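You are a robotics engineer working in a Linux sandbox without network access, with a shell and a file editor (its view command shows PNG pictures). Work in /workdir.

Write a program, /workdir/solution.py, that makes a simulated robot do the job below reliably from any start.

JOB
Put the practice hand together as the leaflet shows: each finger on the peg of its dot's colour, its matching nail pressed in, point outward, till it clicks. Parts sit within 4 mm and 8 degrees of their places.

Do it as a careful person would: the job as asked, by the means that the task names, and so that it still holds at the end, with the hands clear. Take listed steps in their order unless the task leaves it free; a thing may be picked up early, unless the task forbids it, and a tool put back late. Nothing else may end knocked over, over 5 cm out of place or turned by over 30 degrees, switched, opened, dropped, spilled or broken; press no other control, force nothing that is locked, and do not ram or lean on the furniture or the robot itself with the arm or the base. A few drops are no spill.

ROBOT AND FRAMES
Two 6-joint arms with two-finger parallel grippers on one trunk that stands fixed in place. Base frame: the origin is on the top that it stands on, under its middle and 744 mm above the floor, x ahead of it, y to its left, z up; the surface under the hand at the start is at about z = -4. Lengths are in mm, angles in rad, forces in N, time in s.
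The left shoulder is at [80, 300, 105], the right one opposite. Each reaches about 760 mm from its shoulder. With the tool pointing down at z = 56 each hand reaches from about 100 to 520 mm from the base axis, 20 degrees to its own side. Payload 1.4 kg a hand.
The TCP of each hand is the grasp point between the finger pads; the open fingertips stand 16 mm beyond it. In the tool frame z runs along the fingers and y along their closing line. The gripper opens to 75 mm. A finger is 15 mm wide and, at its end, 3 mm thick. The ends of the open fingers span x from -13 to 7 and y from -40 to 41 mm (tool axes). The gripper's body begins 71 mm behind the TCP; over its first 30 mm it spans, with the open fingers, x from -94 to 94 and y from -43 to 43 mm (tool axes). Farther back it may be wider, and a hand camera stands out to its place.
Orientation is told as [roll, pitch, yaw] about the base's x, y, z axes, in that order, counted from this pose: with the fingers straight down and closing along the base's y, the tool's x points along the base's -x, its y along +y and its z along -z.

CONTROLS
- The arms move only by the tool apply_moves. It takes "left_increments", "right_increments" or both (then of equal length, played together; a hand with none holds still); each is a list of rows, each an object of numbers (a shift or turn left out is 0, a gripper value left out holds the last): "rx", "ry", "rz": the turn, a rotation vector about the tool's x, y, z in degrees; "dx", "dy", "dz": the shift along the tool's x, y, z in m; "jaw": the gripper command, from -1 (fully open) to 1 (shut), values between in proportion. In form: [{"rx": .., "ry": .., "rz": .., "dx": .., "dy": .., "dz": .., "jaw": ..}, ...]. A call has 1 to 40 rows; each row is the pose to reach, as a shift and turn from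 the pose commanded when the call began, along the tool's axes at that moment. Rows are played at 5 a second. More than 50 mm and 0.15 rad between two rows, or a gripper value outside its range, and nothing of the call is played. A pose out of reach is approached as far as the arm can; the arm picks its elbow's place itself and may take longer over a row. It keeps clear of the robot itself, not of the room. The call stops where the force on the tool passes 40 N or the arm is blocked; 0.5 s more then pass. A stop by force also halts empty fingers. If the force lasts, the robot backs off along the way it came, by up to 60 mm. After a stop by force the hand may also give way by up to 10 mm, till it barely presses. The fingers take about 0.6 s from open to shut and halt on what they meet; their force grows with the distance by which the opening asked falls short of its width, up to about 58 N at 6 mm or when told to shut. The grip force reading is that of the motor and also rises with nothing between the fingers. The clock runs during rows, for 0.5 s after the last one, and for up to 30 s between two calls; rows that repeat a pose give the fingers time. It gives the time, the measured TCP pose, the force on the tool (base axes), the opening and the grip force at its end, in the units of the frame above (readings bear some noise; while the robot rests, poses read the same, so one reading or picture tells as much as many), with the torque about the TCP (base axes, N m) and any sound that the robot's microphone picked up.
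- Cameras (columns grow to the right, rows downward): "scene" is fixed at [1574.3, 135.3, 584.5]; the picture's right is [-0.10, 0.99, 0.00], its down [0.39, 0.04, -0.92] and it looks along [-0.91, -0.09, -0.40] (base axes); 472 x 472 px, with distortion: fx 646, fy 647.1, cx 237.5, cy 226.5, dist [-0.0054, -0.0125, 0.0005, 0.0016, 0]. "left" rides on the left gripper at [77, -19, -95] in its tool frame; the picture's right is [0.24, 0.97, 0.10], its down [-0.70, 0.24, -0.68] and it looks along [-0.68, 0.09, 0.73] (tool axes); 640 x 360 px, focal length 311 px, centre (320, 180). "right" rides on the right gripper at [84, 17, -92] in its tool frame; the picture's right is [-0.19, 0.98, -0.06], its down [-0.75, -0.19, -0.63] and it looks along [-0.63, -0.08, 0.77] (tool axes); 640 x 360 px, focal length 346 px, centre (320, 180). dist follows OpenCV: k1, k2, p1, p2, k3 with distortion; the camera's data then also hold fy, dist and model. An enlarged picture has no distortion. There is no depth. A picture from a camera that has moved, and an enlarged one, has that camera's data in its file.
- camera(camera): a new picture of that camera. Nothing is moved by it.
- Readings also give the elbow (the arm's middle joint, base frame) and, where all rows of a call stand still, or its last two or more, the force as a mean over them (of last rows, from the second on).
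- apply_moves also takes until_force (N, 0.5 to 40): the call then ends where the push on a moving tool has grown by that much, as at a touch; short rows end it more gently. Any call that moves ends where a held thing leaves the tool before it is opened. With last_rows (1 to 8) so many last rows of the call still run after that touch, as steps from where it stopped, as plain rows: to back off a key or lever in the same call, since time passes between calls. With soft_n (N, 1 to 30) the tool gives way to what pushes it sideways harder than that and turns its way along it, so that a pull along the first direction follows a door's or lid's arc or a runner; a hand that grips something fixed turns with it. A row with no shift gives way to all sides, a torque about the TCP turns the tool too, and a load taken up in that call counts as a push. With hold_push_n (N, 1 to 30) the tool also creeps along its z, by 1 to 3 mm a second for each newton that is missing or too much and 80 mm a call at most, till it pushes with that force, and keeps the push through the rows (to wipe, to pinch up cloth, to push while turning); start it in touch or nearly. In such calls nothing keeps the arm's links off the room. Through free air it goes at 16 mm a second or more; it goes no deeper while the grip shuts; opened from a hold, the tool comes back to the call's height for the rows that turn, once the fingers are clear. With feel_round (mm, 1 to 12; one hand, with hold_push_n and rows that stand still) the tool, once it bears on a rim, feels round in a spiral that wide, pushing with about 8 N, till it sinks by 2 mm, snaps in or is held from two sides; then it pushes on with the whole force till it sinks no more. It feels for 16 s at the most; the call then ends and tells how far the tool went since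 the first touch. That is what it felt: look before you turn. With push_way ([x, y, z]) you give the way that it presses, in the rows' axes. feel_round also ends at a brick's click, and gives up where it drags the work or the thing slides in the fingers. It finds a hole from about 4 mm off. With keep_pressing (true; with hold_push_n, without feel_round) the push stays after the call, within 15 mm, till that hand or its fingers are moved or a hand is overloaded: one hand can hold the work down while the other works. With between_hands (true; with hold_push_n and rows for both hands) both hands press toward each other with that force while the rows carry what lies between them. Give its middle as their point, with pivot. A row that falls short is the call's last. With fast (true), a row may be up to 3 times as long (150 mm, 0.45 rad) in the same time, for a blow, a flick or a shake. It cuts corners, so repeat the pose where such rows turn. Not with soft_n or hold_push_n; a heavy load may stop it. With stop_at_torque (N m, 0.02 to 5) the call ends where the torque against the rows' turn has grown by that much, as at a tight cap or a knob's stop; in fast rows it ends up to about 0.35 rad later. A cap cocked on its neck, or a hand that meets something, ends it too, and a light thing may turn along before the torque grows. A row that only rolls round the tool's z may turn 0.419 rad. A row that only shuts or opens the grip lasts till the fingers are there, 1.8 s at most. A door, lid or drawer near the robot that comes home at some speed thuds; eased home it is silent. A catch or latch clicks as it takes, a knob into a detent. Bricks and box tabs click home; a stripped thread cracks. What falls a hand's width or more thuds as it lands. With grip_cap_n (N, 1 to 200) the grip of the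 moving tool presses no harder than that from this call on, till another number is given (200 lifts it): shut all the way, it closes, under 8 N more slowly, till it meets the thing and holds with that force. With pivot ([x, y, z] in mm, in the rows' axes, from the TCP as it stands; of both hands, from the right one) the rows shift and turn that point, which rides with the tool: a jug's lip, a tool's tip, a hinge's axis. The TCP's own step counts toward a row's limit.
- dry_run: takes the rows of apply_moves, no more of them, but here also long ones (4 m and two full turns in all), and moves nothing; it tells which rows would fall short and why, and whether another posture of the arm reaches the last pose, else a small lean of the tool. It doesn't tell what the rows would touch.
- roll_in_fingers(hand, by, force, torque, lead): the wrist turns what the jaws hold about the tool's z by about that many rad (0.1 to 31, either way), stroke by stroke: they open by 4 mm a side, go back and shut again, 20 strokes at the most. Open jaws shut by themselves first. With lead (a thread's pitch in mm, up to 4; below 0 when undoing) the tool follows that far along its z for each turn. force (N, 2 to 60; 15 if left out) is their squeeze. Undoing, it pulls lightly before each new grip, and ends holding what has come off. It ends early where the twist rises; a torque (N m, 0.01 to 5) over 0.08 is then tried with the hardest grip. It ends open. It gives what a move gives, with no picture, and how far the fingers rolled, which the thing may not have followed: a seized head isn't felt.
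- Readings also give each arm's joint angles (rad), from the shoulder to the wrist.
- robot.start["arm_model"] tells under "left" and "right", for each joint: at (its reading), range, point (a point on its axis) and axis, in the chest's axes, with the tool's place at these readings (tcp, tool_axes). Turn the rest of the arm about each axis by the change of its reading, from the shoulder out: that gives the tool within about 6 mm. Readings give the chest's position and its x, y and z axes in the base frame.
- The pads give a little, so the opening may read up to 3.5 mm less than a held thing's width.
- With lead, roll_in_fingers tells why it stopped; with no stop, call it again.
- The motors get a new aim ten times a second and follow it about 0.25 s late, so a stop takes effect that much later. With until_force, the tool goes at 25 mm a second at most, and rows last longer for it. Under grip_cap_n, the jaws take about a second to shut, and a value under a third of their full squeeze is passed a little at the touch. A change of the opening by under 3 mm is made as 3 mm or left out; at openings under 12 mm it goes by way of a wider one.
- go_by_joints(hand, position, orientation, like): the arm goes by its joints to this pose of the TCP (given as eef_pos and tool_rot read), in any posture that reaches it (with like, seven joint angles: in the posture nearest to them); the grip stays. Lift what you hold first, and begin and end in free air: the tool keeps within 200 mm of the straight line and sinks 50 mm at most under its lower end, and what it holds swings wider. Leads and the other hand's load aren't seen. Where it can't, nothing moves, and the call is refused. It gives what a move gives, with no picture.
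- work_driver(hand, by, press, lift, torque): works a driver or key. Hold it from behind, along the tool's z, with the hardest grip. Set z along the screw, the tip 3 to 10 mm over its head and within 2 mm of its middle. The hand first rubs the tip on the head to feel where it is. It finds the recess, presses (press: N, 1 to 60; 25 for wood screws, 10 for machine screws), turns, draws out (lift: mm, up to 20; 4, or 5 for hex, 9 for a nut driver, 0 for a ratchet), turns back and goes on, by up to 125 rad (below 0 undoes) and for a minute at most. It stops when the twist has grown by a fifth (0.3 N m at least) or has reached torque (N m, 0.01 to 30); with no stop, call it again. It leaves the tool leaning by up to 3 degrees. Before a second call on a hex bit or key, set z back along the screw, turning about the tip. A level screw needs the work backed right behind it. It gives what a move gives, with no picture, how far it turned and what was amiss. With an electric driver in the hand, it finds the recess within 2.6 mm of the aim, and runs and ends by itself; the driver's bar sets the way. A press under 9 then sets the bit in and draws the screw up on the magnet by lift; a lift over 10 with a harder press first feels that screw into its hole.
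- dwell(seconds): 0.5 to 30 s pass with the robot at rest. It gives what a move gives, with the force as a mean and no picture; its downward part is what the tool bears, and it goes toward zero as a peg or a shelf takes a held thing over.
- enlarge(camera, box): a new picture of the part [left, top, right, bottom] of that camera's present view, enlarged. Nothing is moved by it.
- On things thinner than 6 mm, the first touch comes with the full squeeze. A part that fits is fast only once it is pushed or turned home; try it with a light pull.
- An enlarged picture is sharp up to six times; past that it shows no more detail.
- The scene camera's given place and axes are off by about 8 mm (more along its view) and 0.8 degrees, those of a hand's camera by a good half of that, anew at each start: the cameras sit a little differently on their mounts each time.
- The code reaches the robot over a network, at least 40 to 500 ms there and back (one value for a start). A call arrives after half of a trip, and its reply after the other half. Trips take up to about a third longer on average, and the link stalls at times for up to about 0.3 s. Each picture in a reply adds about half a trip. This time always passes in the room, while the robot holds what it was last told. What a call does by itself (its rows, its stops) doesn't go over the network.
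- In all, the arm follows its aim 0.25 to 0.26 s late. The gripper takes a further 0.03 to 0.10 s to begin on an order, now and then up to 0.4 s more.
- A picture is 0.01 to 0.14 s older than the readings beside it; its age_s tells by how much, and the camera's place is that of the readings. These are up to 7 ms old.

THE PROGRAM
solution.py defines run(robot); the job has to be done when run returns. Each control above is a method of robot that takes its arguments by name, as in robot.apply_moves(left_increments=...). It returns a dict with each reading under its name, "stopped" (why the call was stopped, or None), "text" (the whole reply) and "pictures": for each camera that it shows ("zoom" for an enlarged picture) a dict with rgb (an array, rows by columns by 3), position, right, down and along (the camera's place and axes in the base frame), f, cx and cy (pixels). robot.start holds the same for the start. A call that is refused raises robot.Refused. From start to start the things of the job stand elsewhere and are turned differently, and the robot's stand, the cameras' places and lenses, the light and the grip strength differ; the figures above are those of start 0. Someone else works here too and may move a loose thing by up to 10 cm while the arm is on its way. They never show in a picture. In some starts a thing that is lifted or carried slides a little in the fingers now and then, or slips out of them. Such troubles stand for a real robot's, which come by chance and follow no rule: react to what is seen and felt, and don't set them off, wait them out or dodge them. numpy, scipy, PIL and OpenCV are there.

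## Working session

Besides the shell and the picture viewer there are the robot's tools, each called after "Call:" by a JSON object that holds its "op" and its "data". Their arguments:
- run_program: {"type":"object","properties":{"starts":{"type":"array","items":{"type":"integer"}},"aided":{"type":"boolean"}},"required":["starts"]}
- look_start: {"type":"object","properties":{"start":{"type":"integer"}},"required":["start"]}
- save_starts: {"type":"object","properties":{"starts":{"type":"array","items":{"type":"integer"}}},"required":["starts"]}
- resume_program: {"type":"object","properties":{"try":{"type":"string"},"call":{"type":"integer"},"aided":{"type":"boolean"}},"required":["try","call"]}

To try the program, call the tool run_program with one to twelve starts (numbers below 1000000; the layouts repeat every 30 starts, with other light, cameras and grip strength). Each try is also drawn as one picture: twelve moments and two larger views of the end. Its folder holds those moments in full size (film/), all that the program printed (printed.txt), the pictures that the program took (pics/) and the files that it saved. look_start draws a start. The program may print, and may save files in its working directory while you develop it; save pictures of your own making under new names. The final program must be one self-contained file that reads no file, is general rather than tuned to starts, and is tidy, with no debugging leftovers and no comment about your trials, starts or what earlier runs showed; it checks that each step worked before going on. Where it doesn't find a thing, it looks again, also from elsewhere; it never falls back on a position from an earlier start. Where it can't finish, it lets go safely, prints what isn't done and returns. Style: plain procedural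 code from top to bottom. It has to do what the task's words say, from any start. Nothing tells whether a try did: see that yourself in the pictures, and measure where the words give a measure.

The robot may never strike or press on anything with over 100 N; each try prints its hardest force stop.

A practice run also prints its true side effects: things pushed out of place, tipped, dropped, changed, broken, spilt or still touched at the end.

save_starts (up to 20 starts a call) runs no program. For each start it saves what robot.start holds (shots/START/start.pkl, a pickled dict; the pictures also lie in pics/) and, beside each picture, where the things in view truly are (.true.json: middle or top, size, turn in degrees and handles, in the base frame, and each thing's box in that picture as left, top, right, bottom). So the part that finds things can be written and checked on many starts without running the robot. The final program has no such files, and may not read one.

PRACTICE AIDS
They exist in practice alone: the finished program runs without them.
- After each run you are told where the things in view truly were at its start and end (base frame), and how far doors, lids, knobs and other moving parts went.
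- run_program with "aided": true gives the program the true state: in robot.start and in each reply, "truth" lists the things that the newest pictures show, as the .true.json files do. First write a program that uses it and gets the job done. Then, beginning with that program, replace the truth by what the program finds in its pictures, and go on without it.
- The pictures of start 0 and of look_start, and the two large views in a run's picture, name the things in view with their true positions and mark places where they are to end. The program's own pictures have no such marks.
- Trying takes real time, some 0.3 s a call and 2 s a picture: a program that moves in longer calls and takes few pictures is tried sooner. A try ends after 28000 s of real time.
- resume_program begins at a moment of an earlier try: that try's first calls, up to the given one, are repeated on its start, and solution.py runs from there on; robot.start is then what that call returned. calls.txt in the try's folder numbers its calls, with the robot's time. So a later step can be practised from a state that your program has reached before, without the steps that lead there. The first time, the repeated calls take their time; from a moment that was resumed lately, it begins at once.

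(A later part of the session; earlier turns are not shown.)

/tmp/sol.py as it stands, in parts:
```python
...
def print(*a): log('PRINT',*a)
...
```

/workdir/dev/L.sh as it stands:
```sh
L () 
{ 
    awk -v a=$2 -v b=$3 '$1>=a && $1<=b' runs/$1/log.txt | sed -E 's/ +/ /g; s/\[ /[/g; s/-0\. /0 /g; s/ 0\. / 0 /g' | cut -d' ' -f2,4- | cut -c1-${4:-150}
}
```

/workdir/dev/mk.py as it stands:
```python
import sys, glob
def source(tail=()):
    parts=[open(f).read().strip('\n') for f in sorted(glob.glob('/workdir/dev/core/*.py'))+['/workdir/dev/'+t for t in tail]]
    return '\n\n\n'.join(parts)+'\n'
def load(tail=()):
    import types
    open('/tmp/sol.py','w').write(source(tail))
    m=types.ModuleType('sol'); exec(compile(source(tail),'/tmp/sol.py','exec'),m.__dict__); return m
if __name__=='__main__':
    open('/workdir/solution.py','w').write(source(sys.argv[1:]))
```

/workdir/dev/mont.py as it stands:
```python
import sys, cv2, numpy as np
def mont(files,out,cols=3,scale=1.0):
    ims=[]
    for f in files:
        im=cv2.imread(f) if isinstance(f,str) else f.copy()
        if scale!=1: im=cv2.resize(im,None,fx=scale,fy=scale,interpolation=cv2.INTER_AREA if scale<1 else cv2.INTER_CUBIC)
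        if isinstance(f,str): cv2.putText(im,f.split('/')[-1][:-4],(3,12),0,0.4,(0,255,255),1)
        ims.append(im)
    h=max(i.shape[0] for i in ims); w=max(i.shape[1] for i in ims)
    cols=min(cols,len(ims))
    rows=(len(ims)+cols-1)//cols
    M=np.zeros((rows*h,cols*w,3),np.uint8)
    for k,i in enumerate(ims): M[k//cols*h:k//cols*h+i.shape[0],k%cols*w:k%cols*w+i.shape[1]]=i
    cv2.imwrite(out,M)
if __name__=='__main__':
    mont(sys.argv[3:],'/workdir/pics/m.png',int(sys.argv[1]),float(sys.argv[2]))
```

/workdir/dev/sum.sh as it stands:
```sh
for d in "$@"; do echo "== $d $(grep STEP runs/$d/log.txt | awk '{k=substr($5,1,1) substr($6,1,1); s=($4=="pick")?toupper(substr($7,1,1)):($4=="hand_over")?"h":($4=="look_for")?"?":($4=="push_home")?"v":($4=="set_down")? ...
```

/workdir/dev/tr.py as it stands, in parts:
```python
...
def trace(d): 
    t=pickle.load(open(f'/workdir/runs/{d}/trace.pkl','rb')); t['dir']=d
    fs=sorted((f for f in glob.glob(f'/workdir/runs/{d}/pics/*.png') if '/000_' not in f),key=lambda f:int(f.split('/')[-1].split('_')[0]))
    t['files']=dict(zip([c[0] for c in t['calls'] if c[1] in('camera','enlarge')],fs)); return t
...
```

Call:
{"op": "run_program", "data": {"starts": [60,63,87,70,67,73,79,81,76,83], "aided": true}}

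```text
start 60: the program ran to its end; ended at 490 s after 346 calls; force stops 0; side effects: none; picture: runs/022_start60/film.png
truly, at the start (base frame, mm): practice hand board middle [409.0, 93.0, 21.0], turned 30.0 degrees; practice thumb middle [602.0, -81.0, 5.0], turned 118.0 degrees; practice index finger middle [396.0, -149.0, 5.0], turned 17.0 degrees; practice middle finger middle [763.0, -98.0, 5.0], turned 114.0 degrees; practice ring finger middle [588.0, -211.0, 5.0], turned -71.0 degrees; practice little finger middle [715.0, -202.0, 5.0], turned 18.0 degrees; leaflet middle [444.0, -374.0, 123.0], turned 175.0 degrees; nail holder middle [151.0, -21.0, 4.0], turned 173.0 degrees
truly, at the end (base frame, mm): practice hand board middle [409.0, 93.0, 21.0], turned 30.0 degrees; practice thumb middle [602.0, -81.0, 5.0], turned 118.0 degrees; practice index finger middle [396.0, -149.0, 5.0], turned 17.0 degrees; practice middle finger middle [800.0, -154.0, 5.0], turned 113.0 degrees; practice ring finger middle [588.0, -211.0, 5.0], turned -71.0 degrees; practice little finger middle [715.0, -202.0, 5.0], turned 18.0 degrees; teal false nail middle [182.0, 48.0, 13.0], turned 173.0 degrees; leaflet middle [443.0, -376.0, 123.0], turned 175.0 degrees
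0 done 346 calls 737 s

start 63: the program ran to its end; ended at 914 s after 687 calls; force stops 0; side effects: none; picture: runs/022_start63/film.png
truly, at the start (base frame, mm): practice hand board middle [375.0, -111.0, 22.0], turned -13.0 degrees; practice thumb middle [552.0, -222.0, 7.0], turned 123.0 degrees; practice index finger middle [518.0, 117.0, 7.0], turned 27.0 degrees; practice middle finger middle [510.0, 3.0, 7.0], turned 73.0 degrees; practice ring finger middle [587.0, -119.0, 7.0], turned 57.0 degrees; practice little finger middle [677.0, -226.0, 7.0], turned -176.0 degrees; red false nail middle [183.0, -77.0, 14.0], turned -168.0 degrees; yellow false nail middle [197.0, -144.0, 14.0], turned -168.0 degrees; teal false nail middle [169.0, -9.0, 14.0], turned -168.0 degrees; blue false nail middle [146.0, -120.0, 14.0], turned -168.0 degrees; purple false nail middle [132.0, -52.0, 14.0], turned -168.0 degrees; leaflet middle [424.0, -371.0, 121.0], turned 173.0 degrees; nail holder middle [162.0, -86.0, 6.0], turned -168.0 degrees
truly, at the end (base frame, mm): practice hand board middle [376.0, -111.0, 22.0], turned -13.0 degrees; practice thumb middle [437.0, -101.0, 18.0], turned 40.0 degrees; practice index finger middle [398.0, -149.0, 18.0], turned 6.0 degrees; practice middle finger middle [367.0, -155.0, 18.0], turned -9.0 degrees; practice ring finger middle [338.0, -141.0, 18.0], turned -22.0 degrees; practice little finger middle [316.0, -116.0, 18.0], turned -41.0 degrees; red false nail middle [455.0, -122.0, 20.0], turned 39.0 degrees; yellow false nail middle [402.0, -185.0, 20.0], turned 6.0 degrees; teal false nail middle [360.0, -196.0, 20.0], turned -9.0 degrees; blue false nail middle [323.0, -177.0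, 20.0], turned -23.0 degrees; purple false nail middle [296.0, -139.0, 20.0], turned -41.0 degrees; leaflet middle [424.0, -371.0, 121.0], turned 173.0 degrees
10 done 687 calls 1248 s

start 87: the program ran to its end; ended at 1023 s after 945 calls; force stops 0; side effects: none; picture: runs/022_start87/film.png
truly, at the start (base frame, mm): practice hand board middle [384.0, -129.0, 19.0], turned 180.0 degrees; practice thumb middle [402.0, 69.0, 3.0], turned -4.0 degrees; practice index finger middle [602.0, -96.0, 3.0], turned 152.0 degrees; practice middle finger middle [684.0, -50.0, 3.0], turned 52.0 degrees; practice ring finger middle [649.0, -197.0, 3.0], turned -100.0 degrees; practice little finger middle [536.0, 180.0, 3.0], turned 28.0 degrees; red false nail middle [227.0, 28.0, 11.0], turned 171.0 degrees; yellow false nail middle [216.0, -41.0, 11.0], turned 171.0 degrees; teal false nail middle [238.0, 97.0, 11.0], turned 171.0 degrees; blue false nail middle [177.0, 1.0, 11.0], turned 171.0 degrees; purple false nail middle [188.0, 70.0, 11.0], turned 171.0 degrees; leaflet middle [362.0, -384.0, 123.0], turned 174.0 degrees; nail holder middle [204.0, 27.0, 2.0], turned 171.0 degrees
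truly, at the end (base frame, mm): practice hand board middle [384.0, -129.0, 19.0], turned 180.0 degrees; practice thumb middle [325.0, -153.0, 15.0], turned -126.0 degrees; practice index finger middle [354.0, -96.0, 15.0], turned -162.0 degrees; practice middle finger middle [383.0, -84.0, 15.0], turned -175.0 degrees; practice ring finger middle [415.0, -90.0, 15.0], turned 169.0 degrees; practice little finger middle [442.0, -110.0, 15.0], turned 153.0 degrees; red false nail middle [302.0, -136.0, 17.0], turned -126.0 degrees; yellow false nail middle [342.0, -60.0, 17.0], turned -161.0 degrees; teal false nail middle [380.0, -41.0, 17.0], turned -179.0 degrees; blue false nail middle [423.0, -52.0, 17.0], turned 170.0 degrees; purple false nail middle [455.0, -83.0, 17.0], turned 153.0 degrees; leaflet middle [362.0, -384.0, 123.0], turned 174.0 degrees
10 done 945 calls 1491 s

start 70: the program ran to its end; ended at 1506 s after 1093 calls; force stops 0; side effects: none; picture: runs/022_start70/film.png
truly, at the start (base frame, mm): practice hand board middle [409.0, -70.0, 22.0], turned 138.0 degrees; practice thumb middle [117.0, 38.0, 6.0], turned 17.0 degrees; practice index finger middle [251.0, -229.0, 6.0], turned -106.0 degrees; practice middle finger middle [290.0, 78.0, 6.0], turned 171.0 degrees; practice ring finger middle [230.0, 179.0, 6.0], turned -176.0 degrees; practice little finger middle [352.0, 122.0, 6.0], turned 43.0 degrees; red false nail middle [560.0, -232.0, 14.0], turned -71.0 degrees; teal false nail middle [490.0, -256.0, 14.0], turned -71.0 degrees; blue false nail middle [610.0, -266.0, 14.0], turned -71.0 degrees; purple false nail middle [540.0, -290.0, 14.0], turned -71.0 degrees; nail holder middle [572.0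, -254.0, 5.0], turned -71.0 degrees; leaflet middle [587.0, 97.0, 120.0], turned -44.0 degrees
truly, at the end (base frame, mm): practice hand board middle [368.0, -117.0, 22.0], turned 138.0 degrees; practice thumb middle [306.0, -95.0, 18.0], turned -170.0 degrees; practice index finger middle [368.0, -69.0, 18.0], turned 157.0 degrees; practice middle finger middle [400.0, -81.0, 18.0], turned 143.0 degrees; practice ring finger middle [421.0, -109.0, 18.0], turned 127.0 degrees; practice little finger middle [428.0, -143.0, 18.0], turned 112.0 degrees; red false nail middle [301.0, -66.0, 20.0], turned -170.0 degrees; yellow false nail middle [384.0, -33.0, 20.0], turned 157.0 degrees; teal false nail middle [427.0, -45.0, 20.0], turned 142.0 degrees; blue false nail middle [453.0, -84.0, 20.0], turned 127.0 degrees; purple false nail middle [458.0, -131.0, 20.0], turned 112.0 degrees; nail holder middle [571.0, -253.0, 5.0], turned -72.0 degrees
10 done 1093 calls 2019 s

start 67: the program ran to its end; ended at 1621 s after 1257 calls; force stops 0; side effects: none; picture: runs/022_start67/film.png
truly, at the start (base frame, mm): practice hand board middle [311.0, 23.0, 19.0], turned 85.0 degrees; practice thumb middle [255.0, 230.0, 2.0], turned -135.0 degrees; practice index finger middle [476.0, 243.0, 2.0], turned 61.0 degrees; practice middle finger middle [316.0, 364.0, 2.0], turned 128.0 degrees; practice ring finger middle [357.0, 240.0, 2.0], turned 19.0 degrees; practice little finger middle [455.0, 154.0, 2.0], turned 65.0 degrees; red false nail middle [356.0, -184.0, 10.0], turned -117.0 degrees; yellow false nail middle [424.0, -219.0, 10.0], turned -117.0 degrees; teal false nail middle [289.0, -150.0, 10.0], turned -117.0 degrees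; blue false nail middle [368.0, -245.0, 10.0], turned -117.0 degrees; purple false nail middle [300.0, -211.0, 10.0], turned -117.0 degrees; nail holder middle [350.0, -209.0, 1.0], turned -117.0 degrees; leaflet middle [619.0, 14.0, 123.0], turned -97.0 degrees
truly, at the end (base frame, mm): practice hand board middle [311.0, 23.0, 19.0], turned 85.0 degrees; practice thumb middle [291.0, 88.0, 15.0], turned 137.0 degrees; practice index finger middle [350.0, 52.0, 15.0], turned 104.0 degrees; practice middle finger middle [360.0, 19.0, 15.0], turned 89.0 degrees; practice ring finger middle [350.0, -14.0, 15.0], turned 75.0 degrees; practice little finger middle [327.0, -41.0, 15.0], turned 60.0 degrees; red false nail middle [355.0, -185.0, 10.0], turned -117.0 degrees; yellow false nail middle [423.0, -219.0, 10.0], turned -117.0 degrees; teal false nail middle [406.0, 18.0, 16.0], turned 89.0 degrees; blue false nail middle [391.0, -25.0, 17.0], turned 75.0 degrees; purple false nail middle [299.0, -212.0, 10.0], turned -117.0 degrees; nail holder middle [348.0, -209.0, 1.0], turned -117.0 degrees
7 done 1257 calls 1940 s

start 73: the program ran to its end; ended at 1045 s after 1057 calls; force stops 0; side effects: none; picture: runs/022_start73/film.png
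truly, at the start (base frame, mm): practice hand board middle [397.0, -102.0, 20.0], turned -97.0 degrees; practice thumb middle [420.0, 98.0, 4.0], turned -105.0 degrees; practice index finger middle [424.0, 221.0, 4.0], turned 94.0 degrees; practice middle finger middle [140.0, 12.0, 4.0], turned 39.0 degrees; practice ring finger middle [330.0, 131.0, 4.0], turned -118.0 degrees; practice little finger middle [206.0, -59.0, 4.0], turned 83.0 degrees; red false nail middle [391.0, -292.0, 12.0], turned -77.0 degrees; yellow false nail middle [463.0, -275.0, 12.0], turned -77.0 degrees; teal false nail middle [319.0, -309.0, 12.0], turned -77.0 degrees; blue false nail middle [438.0, -331.0, 12.0], turned -77.0 degrees; purple false nail middle [366.0, -348.0, 12.0], turned -77.0 degrees; nail holder middle [401.0, -315.0, 3.0], turned -77.0 degrees; leaflet middle [636.0, -52.0, 118.0], turned -89.0 degrees
truly, at the end (base frame, mm): practice hand board middle [397.0, -102.0, 20.0], turned -97.0 degrees; practice thumb middle [415.0, -167.0, 16.0], turned -43.0 degrees; practice index finger middle [358.0, -131.0, 16.0], turned -77.0 degrees; practice middle finger middle [349.0, -98.0, 16.0], turned -92.0 degrees; practice ring finger middle [359.0, -65.0, 16.0], turned -105.0 degrees; practice little finger middle [383.0, -38.0, 16.0], turned -123.0 degrees; red false nail middle [395.0, -189.0, 18.0], turned -44.0 degrees; yellow false nail middle [319.0, -140.0, 19.0], turned -77.0 degrees; teal false nail middle [303.0, -96.0, 18.0], turned -91.0 degrees; blue false nail middle [319.0, -55.0, 18.0], turned -106.0 degrees; purple false nail middle [356.0, -21.0, 18.0], turned -122.0 degrees; nail holder middle [401.0, -317.0, 3.0], turned -77.0 degrees
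10 done 1057 calls 1788 s

start 79: the program ran to its end; ended at 876 s after 701 calls; force stops 0; side effects: none; picture: runs/022_start79/film.png
truly, at the start (base frame, mm): practice hand board middle [344.0, 45.0, 23.0], turned 90.0 degrees; practice thumb middle [129.0, 199.0, 7.0], turned -65.0 degrees; practice index finger middle [404.0, 236.0, 7.0], turned 20.0 degrees; practice middle finger middle [337.0, 235.0, 7.0], turned 3.0 degrees; practice ring finger middle [276.0, 211.0, 7.0], turned -170.0 degrees; practice little finger middle [454.0, 376.0, 7.0], turned -129.0 degrees; red false nail middle [256.0, -158.0, 15.0], turned -107.0 degrees; yellow false nail middle [325.0, -179.0, 15.0], turned -107.0 degrees; teal false nail middle [187.0, -138.0, 15.0], turned -107.0 degrees; blue false nail middle [277.0, -213.0, 15.0], turned -107.0 degrees; purple false nail middle [208.0, -193.0, 15.0], turned -107.0 degrees; nail holder middle [253.0, -182.0, 6.0], turned -107.0 degrees; leaflet middle [581.0, 6.0, 124.0], turned -95.0 degrees
truly, at the end (base frame, mm): practice hand board middle [344.0, 45.0, 23.0], turned 90.0 degrees; practice thumb middle [319.0, 105.0, 19.0], turned 145.0 degrees; practice index finger middle [378.0, 77.0, 19.0], turned 109.0 degrees; practice middle finger middle [390.0, 44.0, 19.0], turned 93.0 degrees; practice ring finger middle [384.0, 14.0, 19.0], turned 81.0 degrees; practice little finger middle [364.0, -14.0, 19.0], turned 65.0 degrees; red false nail middle [335.0, 129.0, 21.0], turned 144.0 degrees; yellow false nail middle [414.0, 90.0, 21.0], turned 110.0 degrees; teal false nail middle [434.0, 46.0, 21.0], turned 92.0 degrees; blue false nail middle [424.0, 7.0, 21.0], turned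 81.0 degrees; purple false nail middle [392.0, -28.0, 21.0], turned 64.0 degrees; nail holder middle [252.0, -183.0, 6.0], turned -106.0 degrees
10 done 701 calls 1286 s

start 81: the program ran to its end; ended at 629 s after 620 calls; force stops 0; side effects: none; picture: runs/022_start81/film.png
truly, at the start (base frame, mm): practice hand board middle [349.0, -12.0, 20.0], turned 9.0 degrees; practice thumb middle [256.0, 213.0, 5.0], turned 50.0 degrees; practice index finger middle [266.0, 296.0, 5.0], turned -32.0 degrees; practice middle finger middle [468.0, 246.0, 5.0], turned -88.0 degrees; practice ring finger middle [522.0, 354.0, 5.0], turned 138.0 degrees; practice little finger middle [376.0, 197.0, 5.0], turned 5.0 degrees; red false nail middle [414.0, -194.0, 12.0], turned -86.0 degrees; yellow false nail middle [481.0, -189.0, 12.0], turned -86.0 degrees; teal false nail middle [347.0, -199.0, 12.0], turned -86.0 degrees; blue false nail middle [450.0, -235.0, 12.0], turned -86.0 degrees; purple false nail middle [383.0, -240.0, 12.0], turned -86.0 degrees; nail holder middle [419.0, -215.0, 4.0], turned -86.0 degrees; leaflet middle [666.0, 37.0, 128.0], turned -84.0 degrees
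truly, at the end (base frame, mm): practice hand board middle [349.0, -12.0, 20.0], turned 9.0 degrees; practice thumb middle [400.0, 19.0, 16.0], turned 59.0 degrees; practice index finger middle [383.0, -38.0, 16.0], turned 28.0 degrees; practice middle finger middle [357.0, -54.0, 16.0], turned 13.0 degrees; practice ring finger middle [327.0, -53.0, 16.0], turned 2.0 degrees; practice little finger middle [298.0, -39.0, 16.0], turned -15.0 degrees; red false nail middle [423.0, 5.0, 18.0], turned 58.0 degrees; yellow false nail middle [400.0, -69.0, 18.0], turned 28.0 degrees; teal false nail middle [366.0, -94.0, 18.0], turned 13.0 degrees; blue false nail middle [328.0, -91.0, 18.0], turned 0.0 degrees; purple false nail middle [290.0, -67.0, 18.0], turned -16.0 degrees; nail holder middle [417.0, -219.0, 4.0], turned -87.0 degrees
10 done 620 calls 1041 s

start 76: the program ran to its end; ended at 824 s after 773 calls; force stops 0; side effects: none; picture: runs/022_start76/film.png
truly, at the start (base frame, mm): practice hand board middle [248.0, -138.0, 16.0], turned 100.0 degrees; practice thumb middle [468.0, -120.0, 1.0], turned -97.0 degrees; practice index finger middle [334.0, 140.0, 1.0], turned 65.0 degrees; practice middle finger middle [423.0, 44.0, 1.0], turned -67.0 degrees; practice ring finger middle [194.0, 87.0, 1.0], turned -44.0 degrees; practice little finger middle [414.0, 209.0, 1.0], turned 92.0 degrees; yellow false nail middle [387.0, -346.0, 8.0], turned -101.0 degrees; blue false nail middle [344.0, -384.0, 8.0], turned -101.0 degrees; nail holder middle [318.0, -356.0, 0.0], turned -101.0 degrees; leaflet middle [638.0, -188.0, 126.0], turned -85.0 degrees
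truly, at the end (base frame, mm): practice hand board middle [248.0, -138.0, 16.0], turned 100.0 degrees; practice thumb middle [215.0, -85.0, 12.0], turned 151.0 degrees; practice index finger middle [275.0, -102.0, 12.0], turned 119.0 degrees; practice middle finger middle [292.0, -130.0, 12.0], turned 105.0 degrees; practice ring finger middle [291.0, -162.0, 12.0], turned 90.0 degrees; practice little finger middle [277.0, -191.0, 12.0], turned 76.0 degrees; yellow false nail middle [307.0, -84.0, 14.0], turned 120.0 degrees; teal false nail middle [333.0, -119.0, 14.0], turned 104.0 degrees; blue false nail middle [330.0, -162.0, 14.0], turned 89.0 degrees; nail holder middle [316.0, -357.0, 0.0], turned -100.0 degrees
10 done 773 calls 1198 s

start 83: the program ran to its end; ended at 1099 s after 998 calls; force stops 0; side effects: none; picture: runs/022_start83/film.png
truly, at the start (base frame, mm): practice hand board middle [264.0, 108.0, 16.0], turned -95.0 degrees; practice thumb middle [3.0, 111.0, 0.0], turned -177.0 degrees; practice index finger middle [190.0, 360.0, 0.0], turned -170.0 degrees; practice middle finger middle [258.0, 278.0, 0.0], turned -21.0 degrees; practice ring finger middle [196.0, 500.0, 0.0], turned 68.0 degrees; practice little finger middle [87.0, 59.0, 0.0], turned -2.0 degrees; red false nail middle [320.0, -87.0, 8.0], turned -74.0 degrees; yellow false nail middle [387.0, -68.0, 8.0], turned -74.0 degrees; teal false nail middle [253.0, -105.0, 8.0], turned -74.0 degrees; blue false nail middle [366.0, -121.0, 8.0], turned -74.0 degrees; purple false nail middle [299.0, -140.0, 8.0], turned -74.0 degrees; nail holder middle [330.0, -107.0, -1.0], turned -74.0 degrees; leaflet middle [556.0, 91.0, 113.0], turned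 -88.0 degrees
truly, at the end (base frame, mm): practice hand board middle [264.0, 108.0, 16.0], turned -95.0 degrees; practice thumb middle [282.0, 49.0, 12.0], turned -46.0 degrees; practice index finger middle [228.0, 81.0, 12.0], turned -77.0 degrees; practice middle finger middle [219.0, 111.0, 12.0], turned -90.0 degrees; practice ring finger middle [228.0, 142.0, 12.0], turned -105.0 degrees; practice little finger middle [249.0, 168.0, 12.0], turned -121.0 degrees; red false nail middle [262.0, 30.0, 13.0], turned -46.0 degrees; yellow false nail middle [192.0, 72.0, 13.0], turned -77.0 degrees; teal false nail middle [177.0, 111.0, 13.0], turned -89.0 degrees; blue false nail middle [190.0, 152.0, 13.0], turned -106.0 degrees; purple false nail middle [223.0, 183.0, 13.0], turned -120.0 degrees
10 done 998 calls 1572 s
```

```bash
cd /workdir; N=14 bash dev/sum.sh 022_start{60,63,87,70,67,73,79,81,76,83}
```

```text
== 022_start60  tf:R?R???????????
 94 133.4 measure r hoh:44 NOT holder
 106 152.4 measure r hoh:39 NOT holder
 142 197.6 measure r bob:7 NOT board
 142 197.6 measure r yef:42 NOT yellow finger
 154 211.5 measure r hoh:38 NOT holder
 166 227.7 measure r yef:0 NOT yellow finger
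 202 286.4 measure r tef:69 NOT teal finger
 202 286.4 PRINT the teal finger is not where it was
 219 310.9 measure r tef:0 NOT teal finger
 219 310.9 PRINT the teal finger is not where it was
 232 321.9 measure r puf:6 NOT purple finger
 232 321.9 PRINT no hand can take the teal finger
 244 340.9 PRINT no hand can take the teal finger
 255 353.7 PRINT no hand can take the teal finger
== 022_start63  tf:L_R?Ri bf:R_Ri yf:L_Ri pf:R?Ri rf:Ri? tn:Ri bn:R_Ri yn:Ri pn:Li rn:Ri :I
 77 74.0 measure r hoh:0 NOT holder
 92 96.6 measure l hoh:32 NOT holder
 104 112.5 measure l hoh:31 NOT holder
 136 165.0 measure r tef:0 NOT teal finger
 136 165.0 PRINT the teal finger is not where it was
 150 178.2 measure l yef:0 NOT yellow finger
 336 438.1 PRINT the jaws have missed the purple finger
 350 448.8 measure r ref:63 NOT red finger
 443 566.9 measure r yef:41 NOT yellow finger
== 022_start87  tf:L_?L_Ri bf:R_R?L_Ri yf:R?R_Ri pf:L_Ri rf:Ri tn:L_Riv bn:Ri yn:Ri pn:Ri rn:Riii :I
 116 127.5 measure l hoh:36 NOT holder
 187 185.2 measure r hoh:39 NOT holder
 230 234.4 measure l tef:62 NOT teal finger
 233 244.0 measure l tef:55 NOT teal finger
 241 252.8 measure l tef:25 NOT teal finger
 241 252.8 PRINT the teal finger is not where it was
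 356 382.5 measure r blf:0 NOT blue finger
 356 382.5 PRINT the blue finger is not where it was
 419 454.9 measure r blf:31 NOT blue finger
 442 480.6 measure r yef:63 NOT yellow finger
 442 480.6 PRINT the yellow finger is not where it was
 701 766.6 TEXT ['heard: pop'] None
 706 771.0 PRINT the teal nail is not home yet
 888 965.4 PRINT the red nail has not gone into its seat
== 022_start70  tf:Ri?i bf:Ri yf:R_Ri pf:L_Ri rf:Ri? tn:R_Ri?R__?Ri??_ tf:Rh_Ri tn:Ri?v bn:R_?Ri yn:R_?R_Li pn:R_Ri rn:R_Ri :I
 77 84.2 measure r yef:62 NOT yellow finger
 103 122.2 measure l bob:23 NOT board
 126 161.3 PRINT the board is not where it was
 222 291.1 measure r yef:61 NOT yellow finger
 250 329.1 measure r yef:58 NOT yellow finger
 362 477.8 measure r ref:66 NOT red finger
 441 579.9 measure r ten:57 NOT teal nail
 461 610.9 measure r ten:52 bob:96 tef:80 blf:99 puf:100 yef:95 NOT teal nail
 461 610.9 PRINT the teal nail is not where it was
 491 650.1 measure r ten:62 NOT teal nail
 491 650.1 PRINT the teal nail does not show in the jaws
 499 663.1 PRINT something is in the way of the right hand
 522 688.3 measure r tef:0 NOT teal finger
 542 725.7 measure r ten:56 NOT teal nail
== 022_start67 ????????????????????????? tf:L_Rh_L?Rh_Li bf:Li yf:Li pf:Li rf:Li tn:Riv bn:Ri yn:RRRRRRRRRRRRRRR
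 149 179.1 measure r hoh:34 NOT holder
 161 194.1 measure l lel:47 NOT leaflet
 161 194.1 measure l blf:5 NOT blue finger
 161 194.1 measure l yef:66 NOT yellow finger
 161 194.1 measure l puf:58 NOT purple finger
 172 205.4 measure l hoh:35 NOT holder
 198 241.8 measure r hoh:40 NOT holder
 222 267.4 measure r hoh:12 NOT holder
 246 290.9 measure l blf:0 NOT blue finger
 295 354.6 measure r bob:9 NOT board
 330 400.7 measure l blf:9 NOT blue finger
 330 400.7 measure l yef:36 NOT yellow finger
 330 400.7 measure l puf:1 NOT purple finger
 390 485.4 measure r ten:55 NOT teal nail
== 022_start73  tf:Ri bf:Li yf:L_Ri pf:Ri rf:L_Ri? tn:Ri bn:Rii?????????????????????????????_ bf:R_L?Ri bn:Ri yn:Ri pn:Ri rn:Ri :I
 223 221.5 measure r yef:69 NOT yellow finger
 226 226.2 measure r yef:60 NOT yellow finger
 266 265.6 measure r puf:34 NOT purple finger
 438 434.9 PRINT the blue nail has not gone into its seat
 444 438.2 PRINT the blue finger is not where it was
 505 494.2 measure r ref:34 NOT red finger
 540 524.0 measure l yef:19 NOT yellow finger
 540 524.0 measure l ref:42 NOT red finger
 562 539.4 measure l lel:29 NOT leaflet
 585 559.9 measure r tef:36 NOT teal finger
 585 559.9 measure r yef:42 NOT yellow finger
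 596 567.4 measure r ref:68 NOT red finger
 607 574.2 measure r yef:11 NOT yellow finger
 607 574.2 measure r puf:8 NOT purple finger
== 022_start79  tf:Li bf:L_Li yf:Li pf:L_Li rf:L_Li? tn:Riv bn:R_RLi yn:R_Li pn:Ri rn:Li :I
 10 16.4 measure l lel:40 NOT left
 78 76.7 measure l yef:51 NOT yellow finger
 89 84.8 measure l yef:15 NOT yellow finger
 399 462.0 measure r ten:55 NOT teal nail
 417 489.6 TEXT ['heard: pop'] None
 423 495.7 PRINT the teal nail is not home yet
 488 588.8 PRINT something is in the way of the right hand
 509 618.4 measure l bln:67 NOT blue nail
== 022_start81  tf:L_Ri bf:Lii yf:L_Ri pf:Li rf:Li? tn:Ri bn:Ri yn:RRi pn:Ri rn:Riv :I
 57 55.6 measure r hoh:46 NOT holder
 68 60.5 measure r hoh:27 NOT holder
 108 94.3 measure l tef:65 NOT teal finger
 111 101.2 measure l tef:53 NOT teal finger
 190 185.2 PRINT the blue finger has not gone into its seat
 466 463.5 PRINT something is in the way of the right hand
 489 482.9 measure r yen:67 NOT yellow nail
 589 588.5 PRINT the red nail is not home yet
== 022_start76  tf:L_Ri bf:L_Ri yf:Li pf:L_Ri rf:R_Ri? tn:R_Ri bn:R_Ri yn:R_Li pn:R_Ri rn:R_Ri :I
 69 74.8 measure r blf:18 NOT blue finger
 410 439.0 measure r blf:29 NOT blue finger
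== 022_start83  tf:Li?????? bf:Li yf:Li pf:R_Li rf:RRRRRRR?RR?L_Li tn:Li bn:Ri yn:Ri pn:Liv rn:Li :I
 184 163.1 measure r hoh:0 NOT holder
 195 169.3 measure r hoh:0 NOT holder
 207 176.3 measure r hoh:0 NOT holder
 218 181.3 measure r hoh:0 NOT holder
 243 205.2 measure l hoh:2 NOT holder
 517 510.7 PRINT the right arm stopped: out of reach
 533 539.8 PRINT the right arm stopped: out of reach
 549 558.8 PRINT the right arm stopped: out of reach
 564 578.0 PRINT the right arm stopped: out of reach
 580 597.7 PRINT the right arm stopped: out of reach
 594 617.0 PRINT the right arm stopped: out of reach
 613 641.8 PRINT the jaws have missed the red finger
 646 695.5 PRINT something is in the way of the right hand
 666 731.2 PRINT the jaws have missed the red finger
```

```bash
cd /workdir; . dev/L.sh; L 022_start67 0 200 140 | grep -v "measure [lr] [lr][ei][lr]:" | grep -E "find|STEP|PRINT|NOT" | head -70
```

```text
19 find l board True bob:73 (None, array([316., 25., 0., 0., 0., 84.]))
19 find l holder True hoh:100 (None, array([351., -202., 0., 0., -0., 62.]))
19 find l leaflet True lel:18 (None, array([618., 15., -0., -0., 0., -98.]))
30 find l board True bob:89 (None, array([308., 23., 0., 0., 0., 83.]))
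30 find l yellow finger True yef:33 (None, array([449., 252., -0., 0., -0., 60.]))
30 find l purple finger True puf:34 (None, array([432., 160., -0., 0., -0., 64.]))
30 find l red finger True ref:16 (None, array([272., 213., -0., 0., -0., -137.]))
42 find r board True bob:77 (None, array([308., 22., 0., 0., 0., 83.]))
42 find r leaflet True lel:34 (None, array([612., 7., 0., -0., -0., -98.]))
54 find r holder False hoh:17 
54 find r leaflet True lel:35 (None, array([618., 10., -0., -0., -0., -98.]))
103 find r blue finger True blf:21 (None, array([343., 274., 0., 0., 0., 19.]))
115 find l teal finger False tef:8 
149 measure r hoh:34 NOT holder cam [0. 0 0.] [0. 0 0. 0 0. -0.]
149 find r holder True hoh:100 (None, array([346., -206., 0., 0., -0., -117.]))
161 find l leaflet False lel:13 
161 measure l blf:5 NOT blue finger cam [0. 0 0.] [0 0 0 0 0 -0.]
161 measure l yef:66 NOT yellow finger cam [0. 0 0.] [0. 0 0 0 0 -0.]
161 find l yellow finger True yef:39 (None, array([445., 259., 0., 0., 0., 61.]))
161 measure l puf:58 NOT purple finger cam [0. 0 0.] [0. 0 0 0 0 -0.]
161 find l purple finger False puf:36 
161 find l red finger False ref:3 
172 measure l hoh:35 NOT holder cam [0. 0 0.] [0. 0 0. 0 0 -0.]
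172 find l holder False hoh:50 
198 measure r hoh:40 NOT holder cam [0 0 0.] [0. 0 0 0. 0 0.]
198 find r holder False hoh:40 
198 find r teal finger False tef:26 
```

View /workdir/runs/022_start67/film.png

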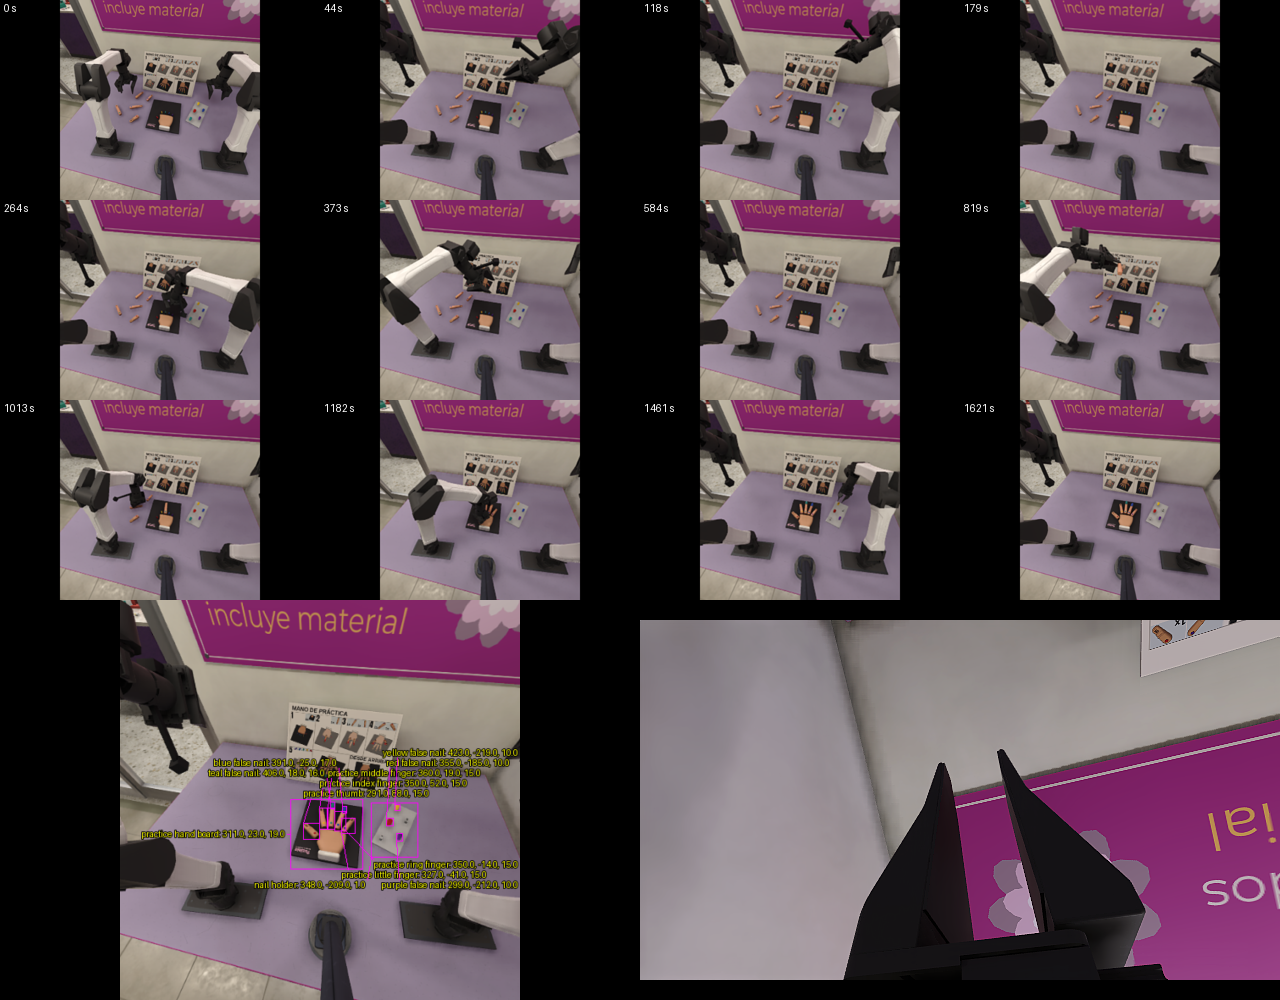

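```bash
cd /workdir; python3 - <<'E'
import pickle,numpy as np
np.set_printoptions(precision=2,suppress=True,linewidth=200)
for r in (60,63,87,70,67,73,79,81,76,83):
    t=pickle.load(open(f'runs/022_start{r}/trace.pkl','rb'))
    A=pickle.loads(t['snaps'][0]['state'])[0]
    print(r,*[ (A[h]['mount'][:3,3].round(),A[h]['mount'][:3,2]) for h in A])
    if r==67:
        for h in A: print(A[h]['q'],A[h]['range'].T)
        n0=0
        for s in t['snaps']:
            if s['kind']=='find' and s['n']!=n0 and s['n']<200:
                n0=s['n']; A=pickle.loads(s['state'])[0]; print(n0,s['view']['hand'],A[s['view']['hand']]['q'])
E
ls runs/022_start67/pics | head -30 | tr '\n' ' '; cat dev/tr.py
```

```text
60 (array([ 77., -11., -92.]), array([-0.65,  0.14,  0.75])) (array([ 74.,  14., -94.]), array([-0.7 , -0.09,  0.71]))
63 (array([ 79., -13., -94.]), array([-0.68,  0.1 ,  0.72])) (array([ 79.,  12., -94.]), array([-0.61, -0.07,  0.79]))
87 (array([ 80., -20., -93.]), array([-0.6 ,  0.07,  0.8 ])) (array([ 81.,  16., -95.]), array([-0.65, -0.16,  0.75]))
70 (array([ 82., -12., -95.]), array([-0.64,  0.14,  0.76])) (array([ 80.,  11., -94.]), array([-0.64, -0.19,  0.75]))
67 (array([ 79., -19., -94.]), array([-0.68,  0.19,  0.71])) (array([ 76.,  13., -94.]), array([-0.65, -0.15,  0.74]))
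[-0.01  0.44  1.08  1.64 -0.01  0.01] [[-2.   -0.4   0.2  -1.3  -1.4  -2.06]
 [ 2.    2.    2.81  1.78  1.4   2.06]]
[ 0.01  0.45  1.05  1.67  0.01 -0.01] [[-2.   -0.4   0.2  -1.3  -1.4  -2.06]
 [ 2.    2.    2.81  1.78  1.4   2.06]]
19 left [-0.55  0.02  0.85  1.7  -0.48  1.98]
30 left [ 0.17 -0.31  1.22  1.69 -0.42  1.98]
42 right [ 0.47 -0.08  0.95  1.69  0.52 -1.98]
54 right [ 0.34 -0.31  1.24  1.69 -0.53  1.98]
66 left [-1.36 -0.12  1.74 -0.19  1.32  1.99]
79 left [-1.54 -0.31  1.27  1.69  0.57 -1.98]
92 right [ 0.13  0.43  0.39  1.68  0.54 -1.98]
103 right [ 0.9  -0.32  1.26  1.7   0.48 -1.98]
115 left [ 0.31  0.14  0.7   1.69 -0.49  1.97]
126 left [-0.51 -0.32  1.84  0.13  1.31  1.99]
138 right [-0.32  0.12  0.74  1.7   0.46 -1.98]
149 right [-0.12 -0.32  1.18  1.7   0.06 -1.98]
161 left [-0.01  0.6   0.32  1.44 -0.54  1.97]
172 left [-0.51  0.02  0.86  1.7  -0.53  1.98]
185 right [ 1.01  0.27  1.32 -0.23 -1.29 -1.97]
198 right [ 1.18 -0.16  1.15  1.69 -0.62  1.98]
73 (array([ 77., -13., -92.]), array([-0.65,  0.1 ,  0.75])) (array([ 78.,  18., -93.]), array([-0.59, -0.19,  0.79]))
79 (array([ 85., -18., -96.]), array([-0.65,  0.17,  0.74])) (array([ 77.,  17., -95.]), array([-0.62, -0.15,  0.77]))
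81 (array([ 77., -19., -95.]), array([-0.69,  0.09,  0.72])) (array([ 82.,  17., -93.]), array([-0.68, -0.17,  0.72]))
76 (array([ 80., -21., -90.]), array([-0.58,  0.15,  0.8 ])) (array([ 83.,  16., -95.]), array([-0.67, -0.07,  0.74]))
83 (array([ 78., -12., -91.]), array([-0.69,  0.12,  0.72])) (array([ 80.,   9., -92.]), array([-0.69, -0.11,  0.72]))
000_left.json 000_left.png 000_right.json 000_right.png 000_scene.json 000_scene.png 002_left.json 002_left.png 007_right.json 007_right.png 012_left.json 012_left.png 014_zoom.json 014_zoom.png 015_zoom.json 015_zoom.png 016_zoom.json 016_zoom.png 017_zoom.json 017_zoom.png 018_zoom.json 018_zoom.png 019_zoom.json 019_zoom.png 020_zoom.json 020_zoom.png 021_zoom.json 021_zoom.png 022_zoom.json 022_zoom.png import mk,pickle,cv2,glob,numpy as np,viz
from mont import mont
np.set_printoptions(precision=2,suppress=True,linewidth=200)
S=mk.load()
def trace(d): 
    t=pickle.load(open(f'/workdir/runs/{d}/trace.pkl','rb')); t['dir']=d
    fs=sorted((f for f in glob.glob(f'/workdir/runs/{d}/pics/*.png') if '/000_' not in f),key=lambda f:int(f.split('/')[-1].split('_')[0]))
    t['files']=dict(zip([c[0] for c in t['calls'] if c[1] in('camera','enlarge')],fs)); return t
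def restore(t,sn):
    for D,v in zip((S.ARMS,S.THINGS,S.BELIEF,S.MISSING,S.DONE),pickle.loads(sn['state'])): D.clear(); D.update(v)
    v=dict(sn['view']); v['pictures']=[dict(p,rgb=cv2.imread(t['files'][int(p['file'].split('_')[0])])[...,::-1].copy()) for p in v['pictures']]
    if v['big']: S.sharpen(v)
    return v
def snap(t,n,k=0): return [s for s in t['snaps'] if s['n']==n and s['kind']!='plan'][k]
if __name__=='__main__':
    import sys; t=trace(sys.argv[1]); ims=[]
    for n in map(int,sys.argv[3:]):
        sn=snap(t,n); v=restore(t,sn)
        if v['big']: ims.append(cv2.resize(viz.overlay(S,v,list(S.THINGS)),(640,360),interpolation=cv2.INTER_AREA)); continue
        names,a,k=sn['args']; print(n,S.measure(v,names,*a,**k)); ims+=[viz.overlay(S,v,names,j) for j in range(len(v['pictures']))]
    mont(ims,'/workdir/pics/m.png',2 if len(ims)<5 else 4,float(sys.argv[2]))
```

```bash
cd /workdir; python3 dev/tr.py 022_start67 1 30 115 161 103; grep -A22 "^def vantage" dev/core_v2/50_room.py
```

```text
def vantage(hand, target, distance):
    """A new posture from which the hand's camera looks down at a place as well as it can."""
    arm, room, balls = ARMS[hand], surroundings(hand), present_balls(hand)
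    here, (low, high) = (place_of(hand) @ arm['mount'])[:3, 3], (arm['range'] + [0.08, -0.08]).T
    best, least = arm['q'], np.inf
    for spread in np.r_[np.zeros(800), np.geomspace(0.5, 0.02, 1500)]:
        q = np.clip(CHANCE.normal(best, spread), low, high) if spread else CHANCE.uniform(low, high)
        camera = skeleton(arm, q)[0] @ arm['mount']
        sight = target - camera[:3, 3]
        cost = (8 * (1 - unit(sight) @ camera[:3, :3] @ [0, -0.14, 0.99]) + 2 * unit(sight)[2]
                + 5 * np.log(np.linalg.norm(sight) / distance) ** 2 + 0.05 * abs(q - arm['q']).max()
                + 0.1 * q[4] ** 2 + (np.linalg.norm(camera[:3, 3] - here) < 0.25 * distance))
        if cost < least:
            body, line = arm_balls(hand, q, balls), np.c_[np.linspace(camera[:3, 3], target, 20), np.zeros(20)]
            cost += not BELIEF['floor'] and gap(room, line[:14]) < 5
            if cost < least and gap(room, body) > 25 and beyond_work(body) < 100:
                best, least = q, cost
    return best
```

View /workdir/pics/m.png

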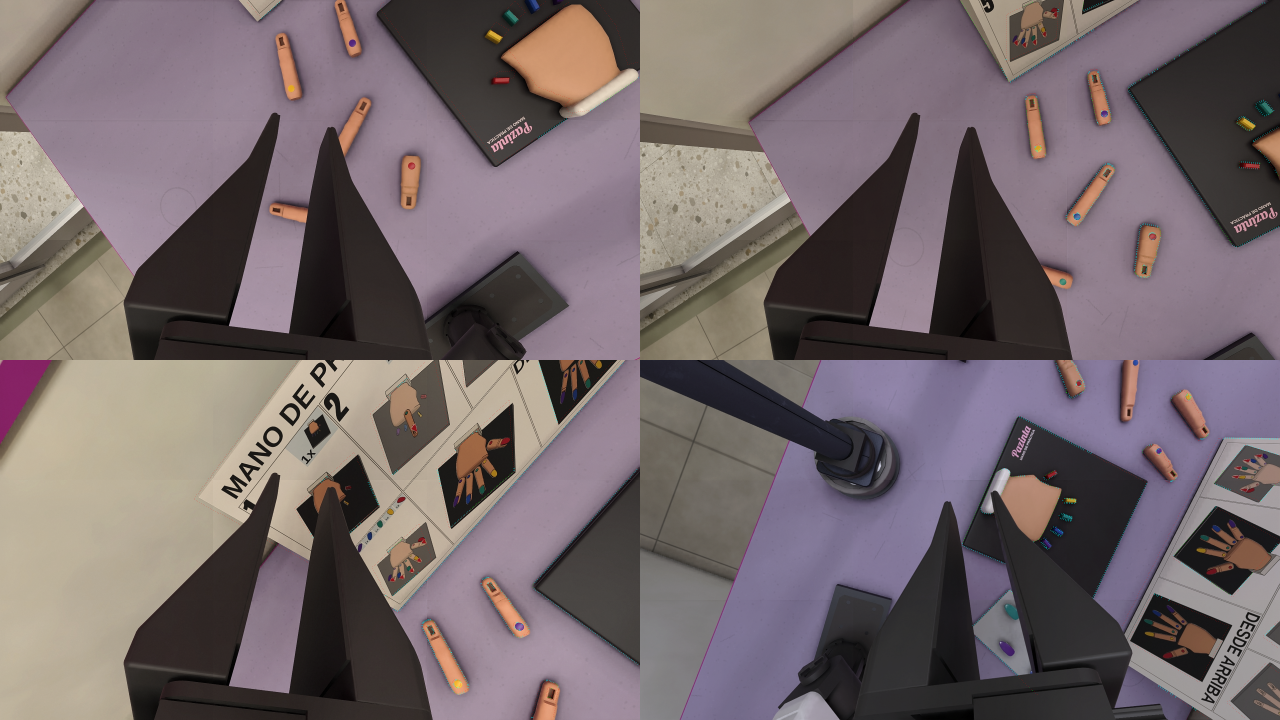

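```bash
cd /workdir; . dev/L.sh; L 022_start67 240 790 150 | grep -v "measure [lr] [lr][ei][lr]:" | grep -E "teal finger|tef|STEP|PRINT|TEXT" | grep -v "STEP look_for" | head -90
```

```text
307 find l teal finger False tef:4 
318 find l teal finger False tef:32 
330 find l teal finger False tef:0 
342 find l teal finger False tef:6 
354 find l teal finger False tef:26 
366 find l teal finger False tef:31 
379 find r teal finger False tef:64 
390 find r teal finger False tef:0 
401 find r teal finger False tef:2 
413 find r teal finger False tef:6 
424 find r teal finger False tef:0 
460 find r teal finger False tef:0 
498 find l teal finger False tef:2 
510 find l teal finger False tef:31 
521 find l teal finger False tef:1 
532 find l teal finger False tef:5 
544 find l teal finger True tef:36 (None, array([284., 342., 22., -159., 80., 6.]))
544 STEP pick teal finger left [0. -14.7 17. ] p0 r180 k0 r None
549 measure l tef:99 cam [-0.1 0.1 0 ] [0.1 0.8 0.2 -5.4 1.8 -1.5]
554 measure l tef:99 cam [0 0 -0.] [-0.3 0.5 0 -0.4 0.1 0 ]
561 measure l tef:80 cam [0. 0 0.] [0.3 0.1 0.4 -1.1 -0.1 -0.7]
561 choose teal finger True [0.3 -14.2 17.4] p0 r179 k0 r
561 STEP set_down teal finger left [0.3 -14.2 17.4] p0 r179 k0 r [129. -23. 23. 2. 180. 1.]
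564 measure l tef:76 cam [0 0 -0.] [0. 0 0. 0.1 -0.2 0 ]
572 measure l tef:84 cam [0.2 1.5 1.3] [0.1 0.4 0.1 -0.4 -0.3 0.9]
572 STEP pick teal finger right [0. -14.7 17. ] p0 r180 k0 t None
577 measure r tef:98 cam [0. 0.4 0.1] [0.1 -1. 0 -0.2 -0.2 -0.1]
582 measure r tef:97 cam [0 0.2 0 ] [0.2 -0.7 0 -0.2 -0.1 0 ]
589 measure r tef:72 cam [0 0 0.] [0.2 -0.1 0.5 -0.8 -2.6 0 ]
589 choose teal finger True [0.4 -15.2 16.7] p0 r176 k0 t
589 STEP hand_over teal finger right [0.4 -15.2 16.7] p0 r176 k0 t -> [0. -71.5 3.8] p-8 r0 k0 r [307. 46. 364.]
594 measure r tef:61 NOT teal finger cam [0. 0 0.] [0. 0 0 0 0 -0.]
594 choose teal finger True [0.2 -15.7 15.9] p0 r178 k0 t
599 measure l tef:69 cam [0. 0 0.] [-0.4 -0.3 0.5 -1.7 0.3 0.2]
604 measure l tef:67 cam [0 0 0.] [0.2 0.1 0.2 -0.1 -0.4 0.3]
616 measure l tef:67 NOT teal finger cam [0. 0 0.] [0 0 0 0 0 0.]
616 choose teal finger True [-0.2 -72.3 2.1] p-7 r0 k0 r
616 STEP set_down teal finger left [-0.2 -72.3 2.1] p-7 r0 k0 r [106. -69. 0 0. 0 9.]
620 measure l tef:65 NOT teal finger cam [0 0 -0.] [0 0 0 0 0 0.]
620 choose teal finger True [-0.1 -72.4 2.2] p-7 r0 k0 r
628 measure l tef:76 cam [-0.1 0.2 0.4] [0. 0.5 0 -0.4 0 0.3]
628 STEP pick teal finger left [0. -14.7 5. ] p0 r0 k0 r None
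632 measure l tef:67 NOT teal finger cam [0 0 0.] [0. 0 0 0. 0 -0.]
632 PRINT the teal finger is not where it was
646 find r teal finger True tef:99 (None, array([105., -67., 22., -14., 179., 3.]))
646 STEP pick teal finger right [0. -14.7 17.1] p0 r180 k0 t None
650 measure r tef:99 cam [0. -0.1 0 ] [-0.7 0.8 -0.1 -0.6 0.7 0 ]
655 measure r tef:100 cam [0. 0 -0.] [-0.6 -0.3 0 -0.4 0 0.3]
662 measure r tef:77 cam [0 0 0.] [-0.1 -0.2 0.3 -0.7 -1.3 0.1]
662 STEP hand_over teal finger right [0.1 -14.5 16.9] p0 r178 k0 t -> [0. -71.5 3.8] p-8 r0 k0 r [317. 33. 307.]
667 measure r tef:67 NOT teal finger cam [0. 0 0.] [0. 0 0 0 0 0.]
667 choose teal finger True [0.1 -14.6 16.7] p0 r179 k0 t
672 measure l tef:95 cam [-0.2 0 0. ] [1. 0.6 0.3 -0.7 1.1 -0.2]
677 measure l tef:92 cam [0 0 -0.] [0.4 0.1 -0.2 -0.3 -0.1 0.1]
689 measure l tef:86 cam [0 0 -0.] [-0.1 -0.1 0.2 -0.5 0.4 -0.1]
689 STEP set_down teal finger left [0. -73.5 2.2] p-7 r0 k0 r [105. -2. 0 0. 0 1.]
694 measure l tef:80 cam [0 0 -0.] [0 0 0.1 0.1 0.3 0 ]
702 measure l tef:92 cam [-0.1 -0.1 0 ] [0.2 -0.2 0 -0.4 0 -0.4]
702 STEP pick teal finger left [0. -14.7 5. ] p0 r0 k0 r None
707 measure l tef:98 cam [0 -0.1 0.1] [0. -0.3 0 0. 0 0.2]
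712 measure l tef:97 cam [0 0 0.1] [-0.1 0.2 0 0. 0 0 ]
719 measure l tef:83 cam [0 0 -0.] [0 0.1 0.2 0.2 -0.2 0.3]
719 STEP insert teal finger left [-0.1 -14.7 5. ] p0 r0 k0 r
722 measure l tef:82 cam [0. 0 -0.] [-0.1 0.1 0.1 0 0.1 0 ]
724 measure l tef:81 bob:95 cam [-0.2 0.1 -0.3] [0 0.1 0.1 0 0. 0 ]
728 measure l tef:81 bob:88 cam [-0.3 -0.1 0 ] [0 0 0.1 0 0. 0 ]
740 measure l tef:97 bob:94 cam [-0.2 0.1 -0.1] [0.2 0.6 0.1 -0.2 0.5 -0.1]
740 SEATED teal finger [0.2 0.6 0.1 -0.2 0.5 -0.1] 0
740 STEP pick blue finger left [0. -14.7 5.1] p0 r0 k0 r None
756 STEP insert blue finger left [0 -14.9 4.7] p0 r0 k0 r
761 measure l blf:85 bob:93 tef:99 cam [-0.2 0.1 -0.2] [0 0 0. 0.1 0 0. ]
765 measure l blf:85 bob:91 tef:100 cam [-0.2 0.2 -0.2] [0. 0.1 0.1 0 0 0.1]
781 measure l blf:97 bob:92 tef:99 cam [-0.2 0 0 ] [0.2 0.5 0.1 -0.2 0.3 0 ]
781 STEP pick yellow finger left [0. -14.7 5.1] p0 r0 k0 r None
```

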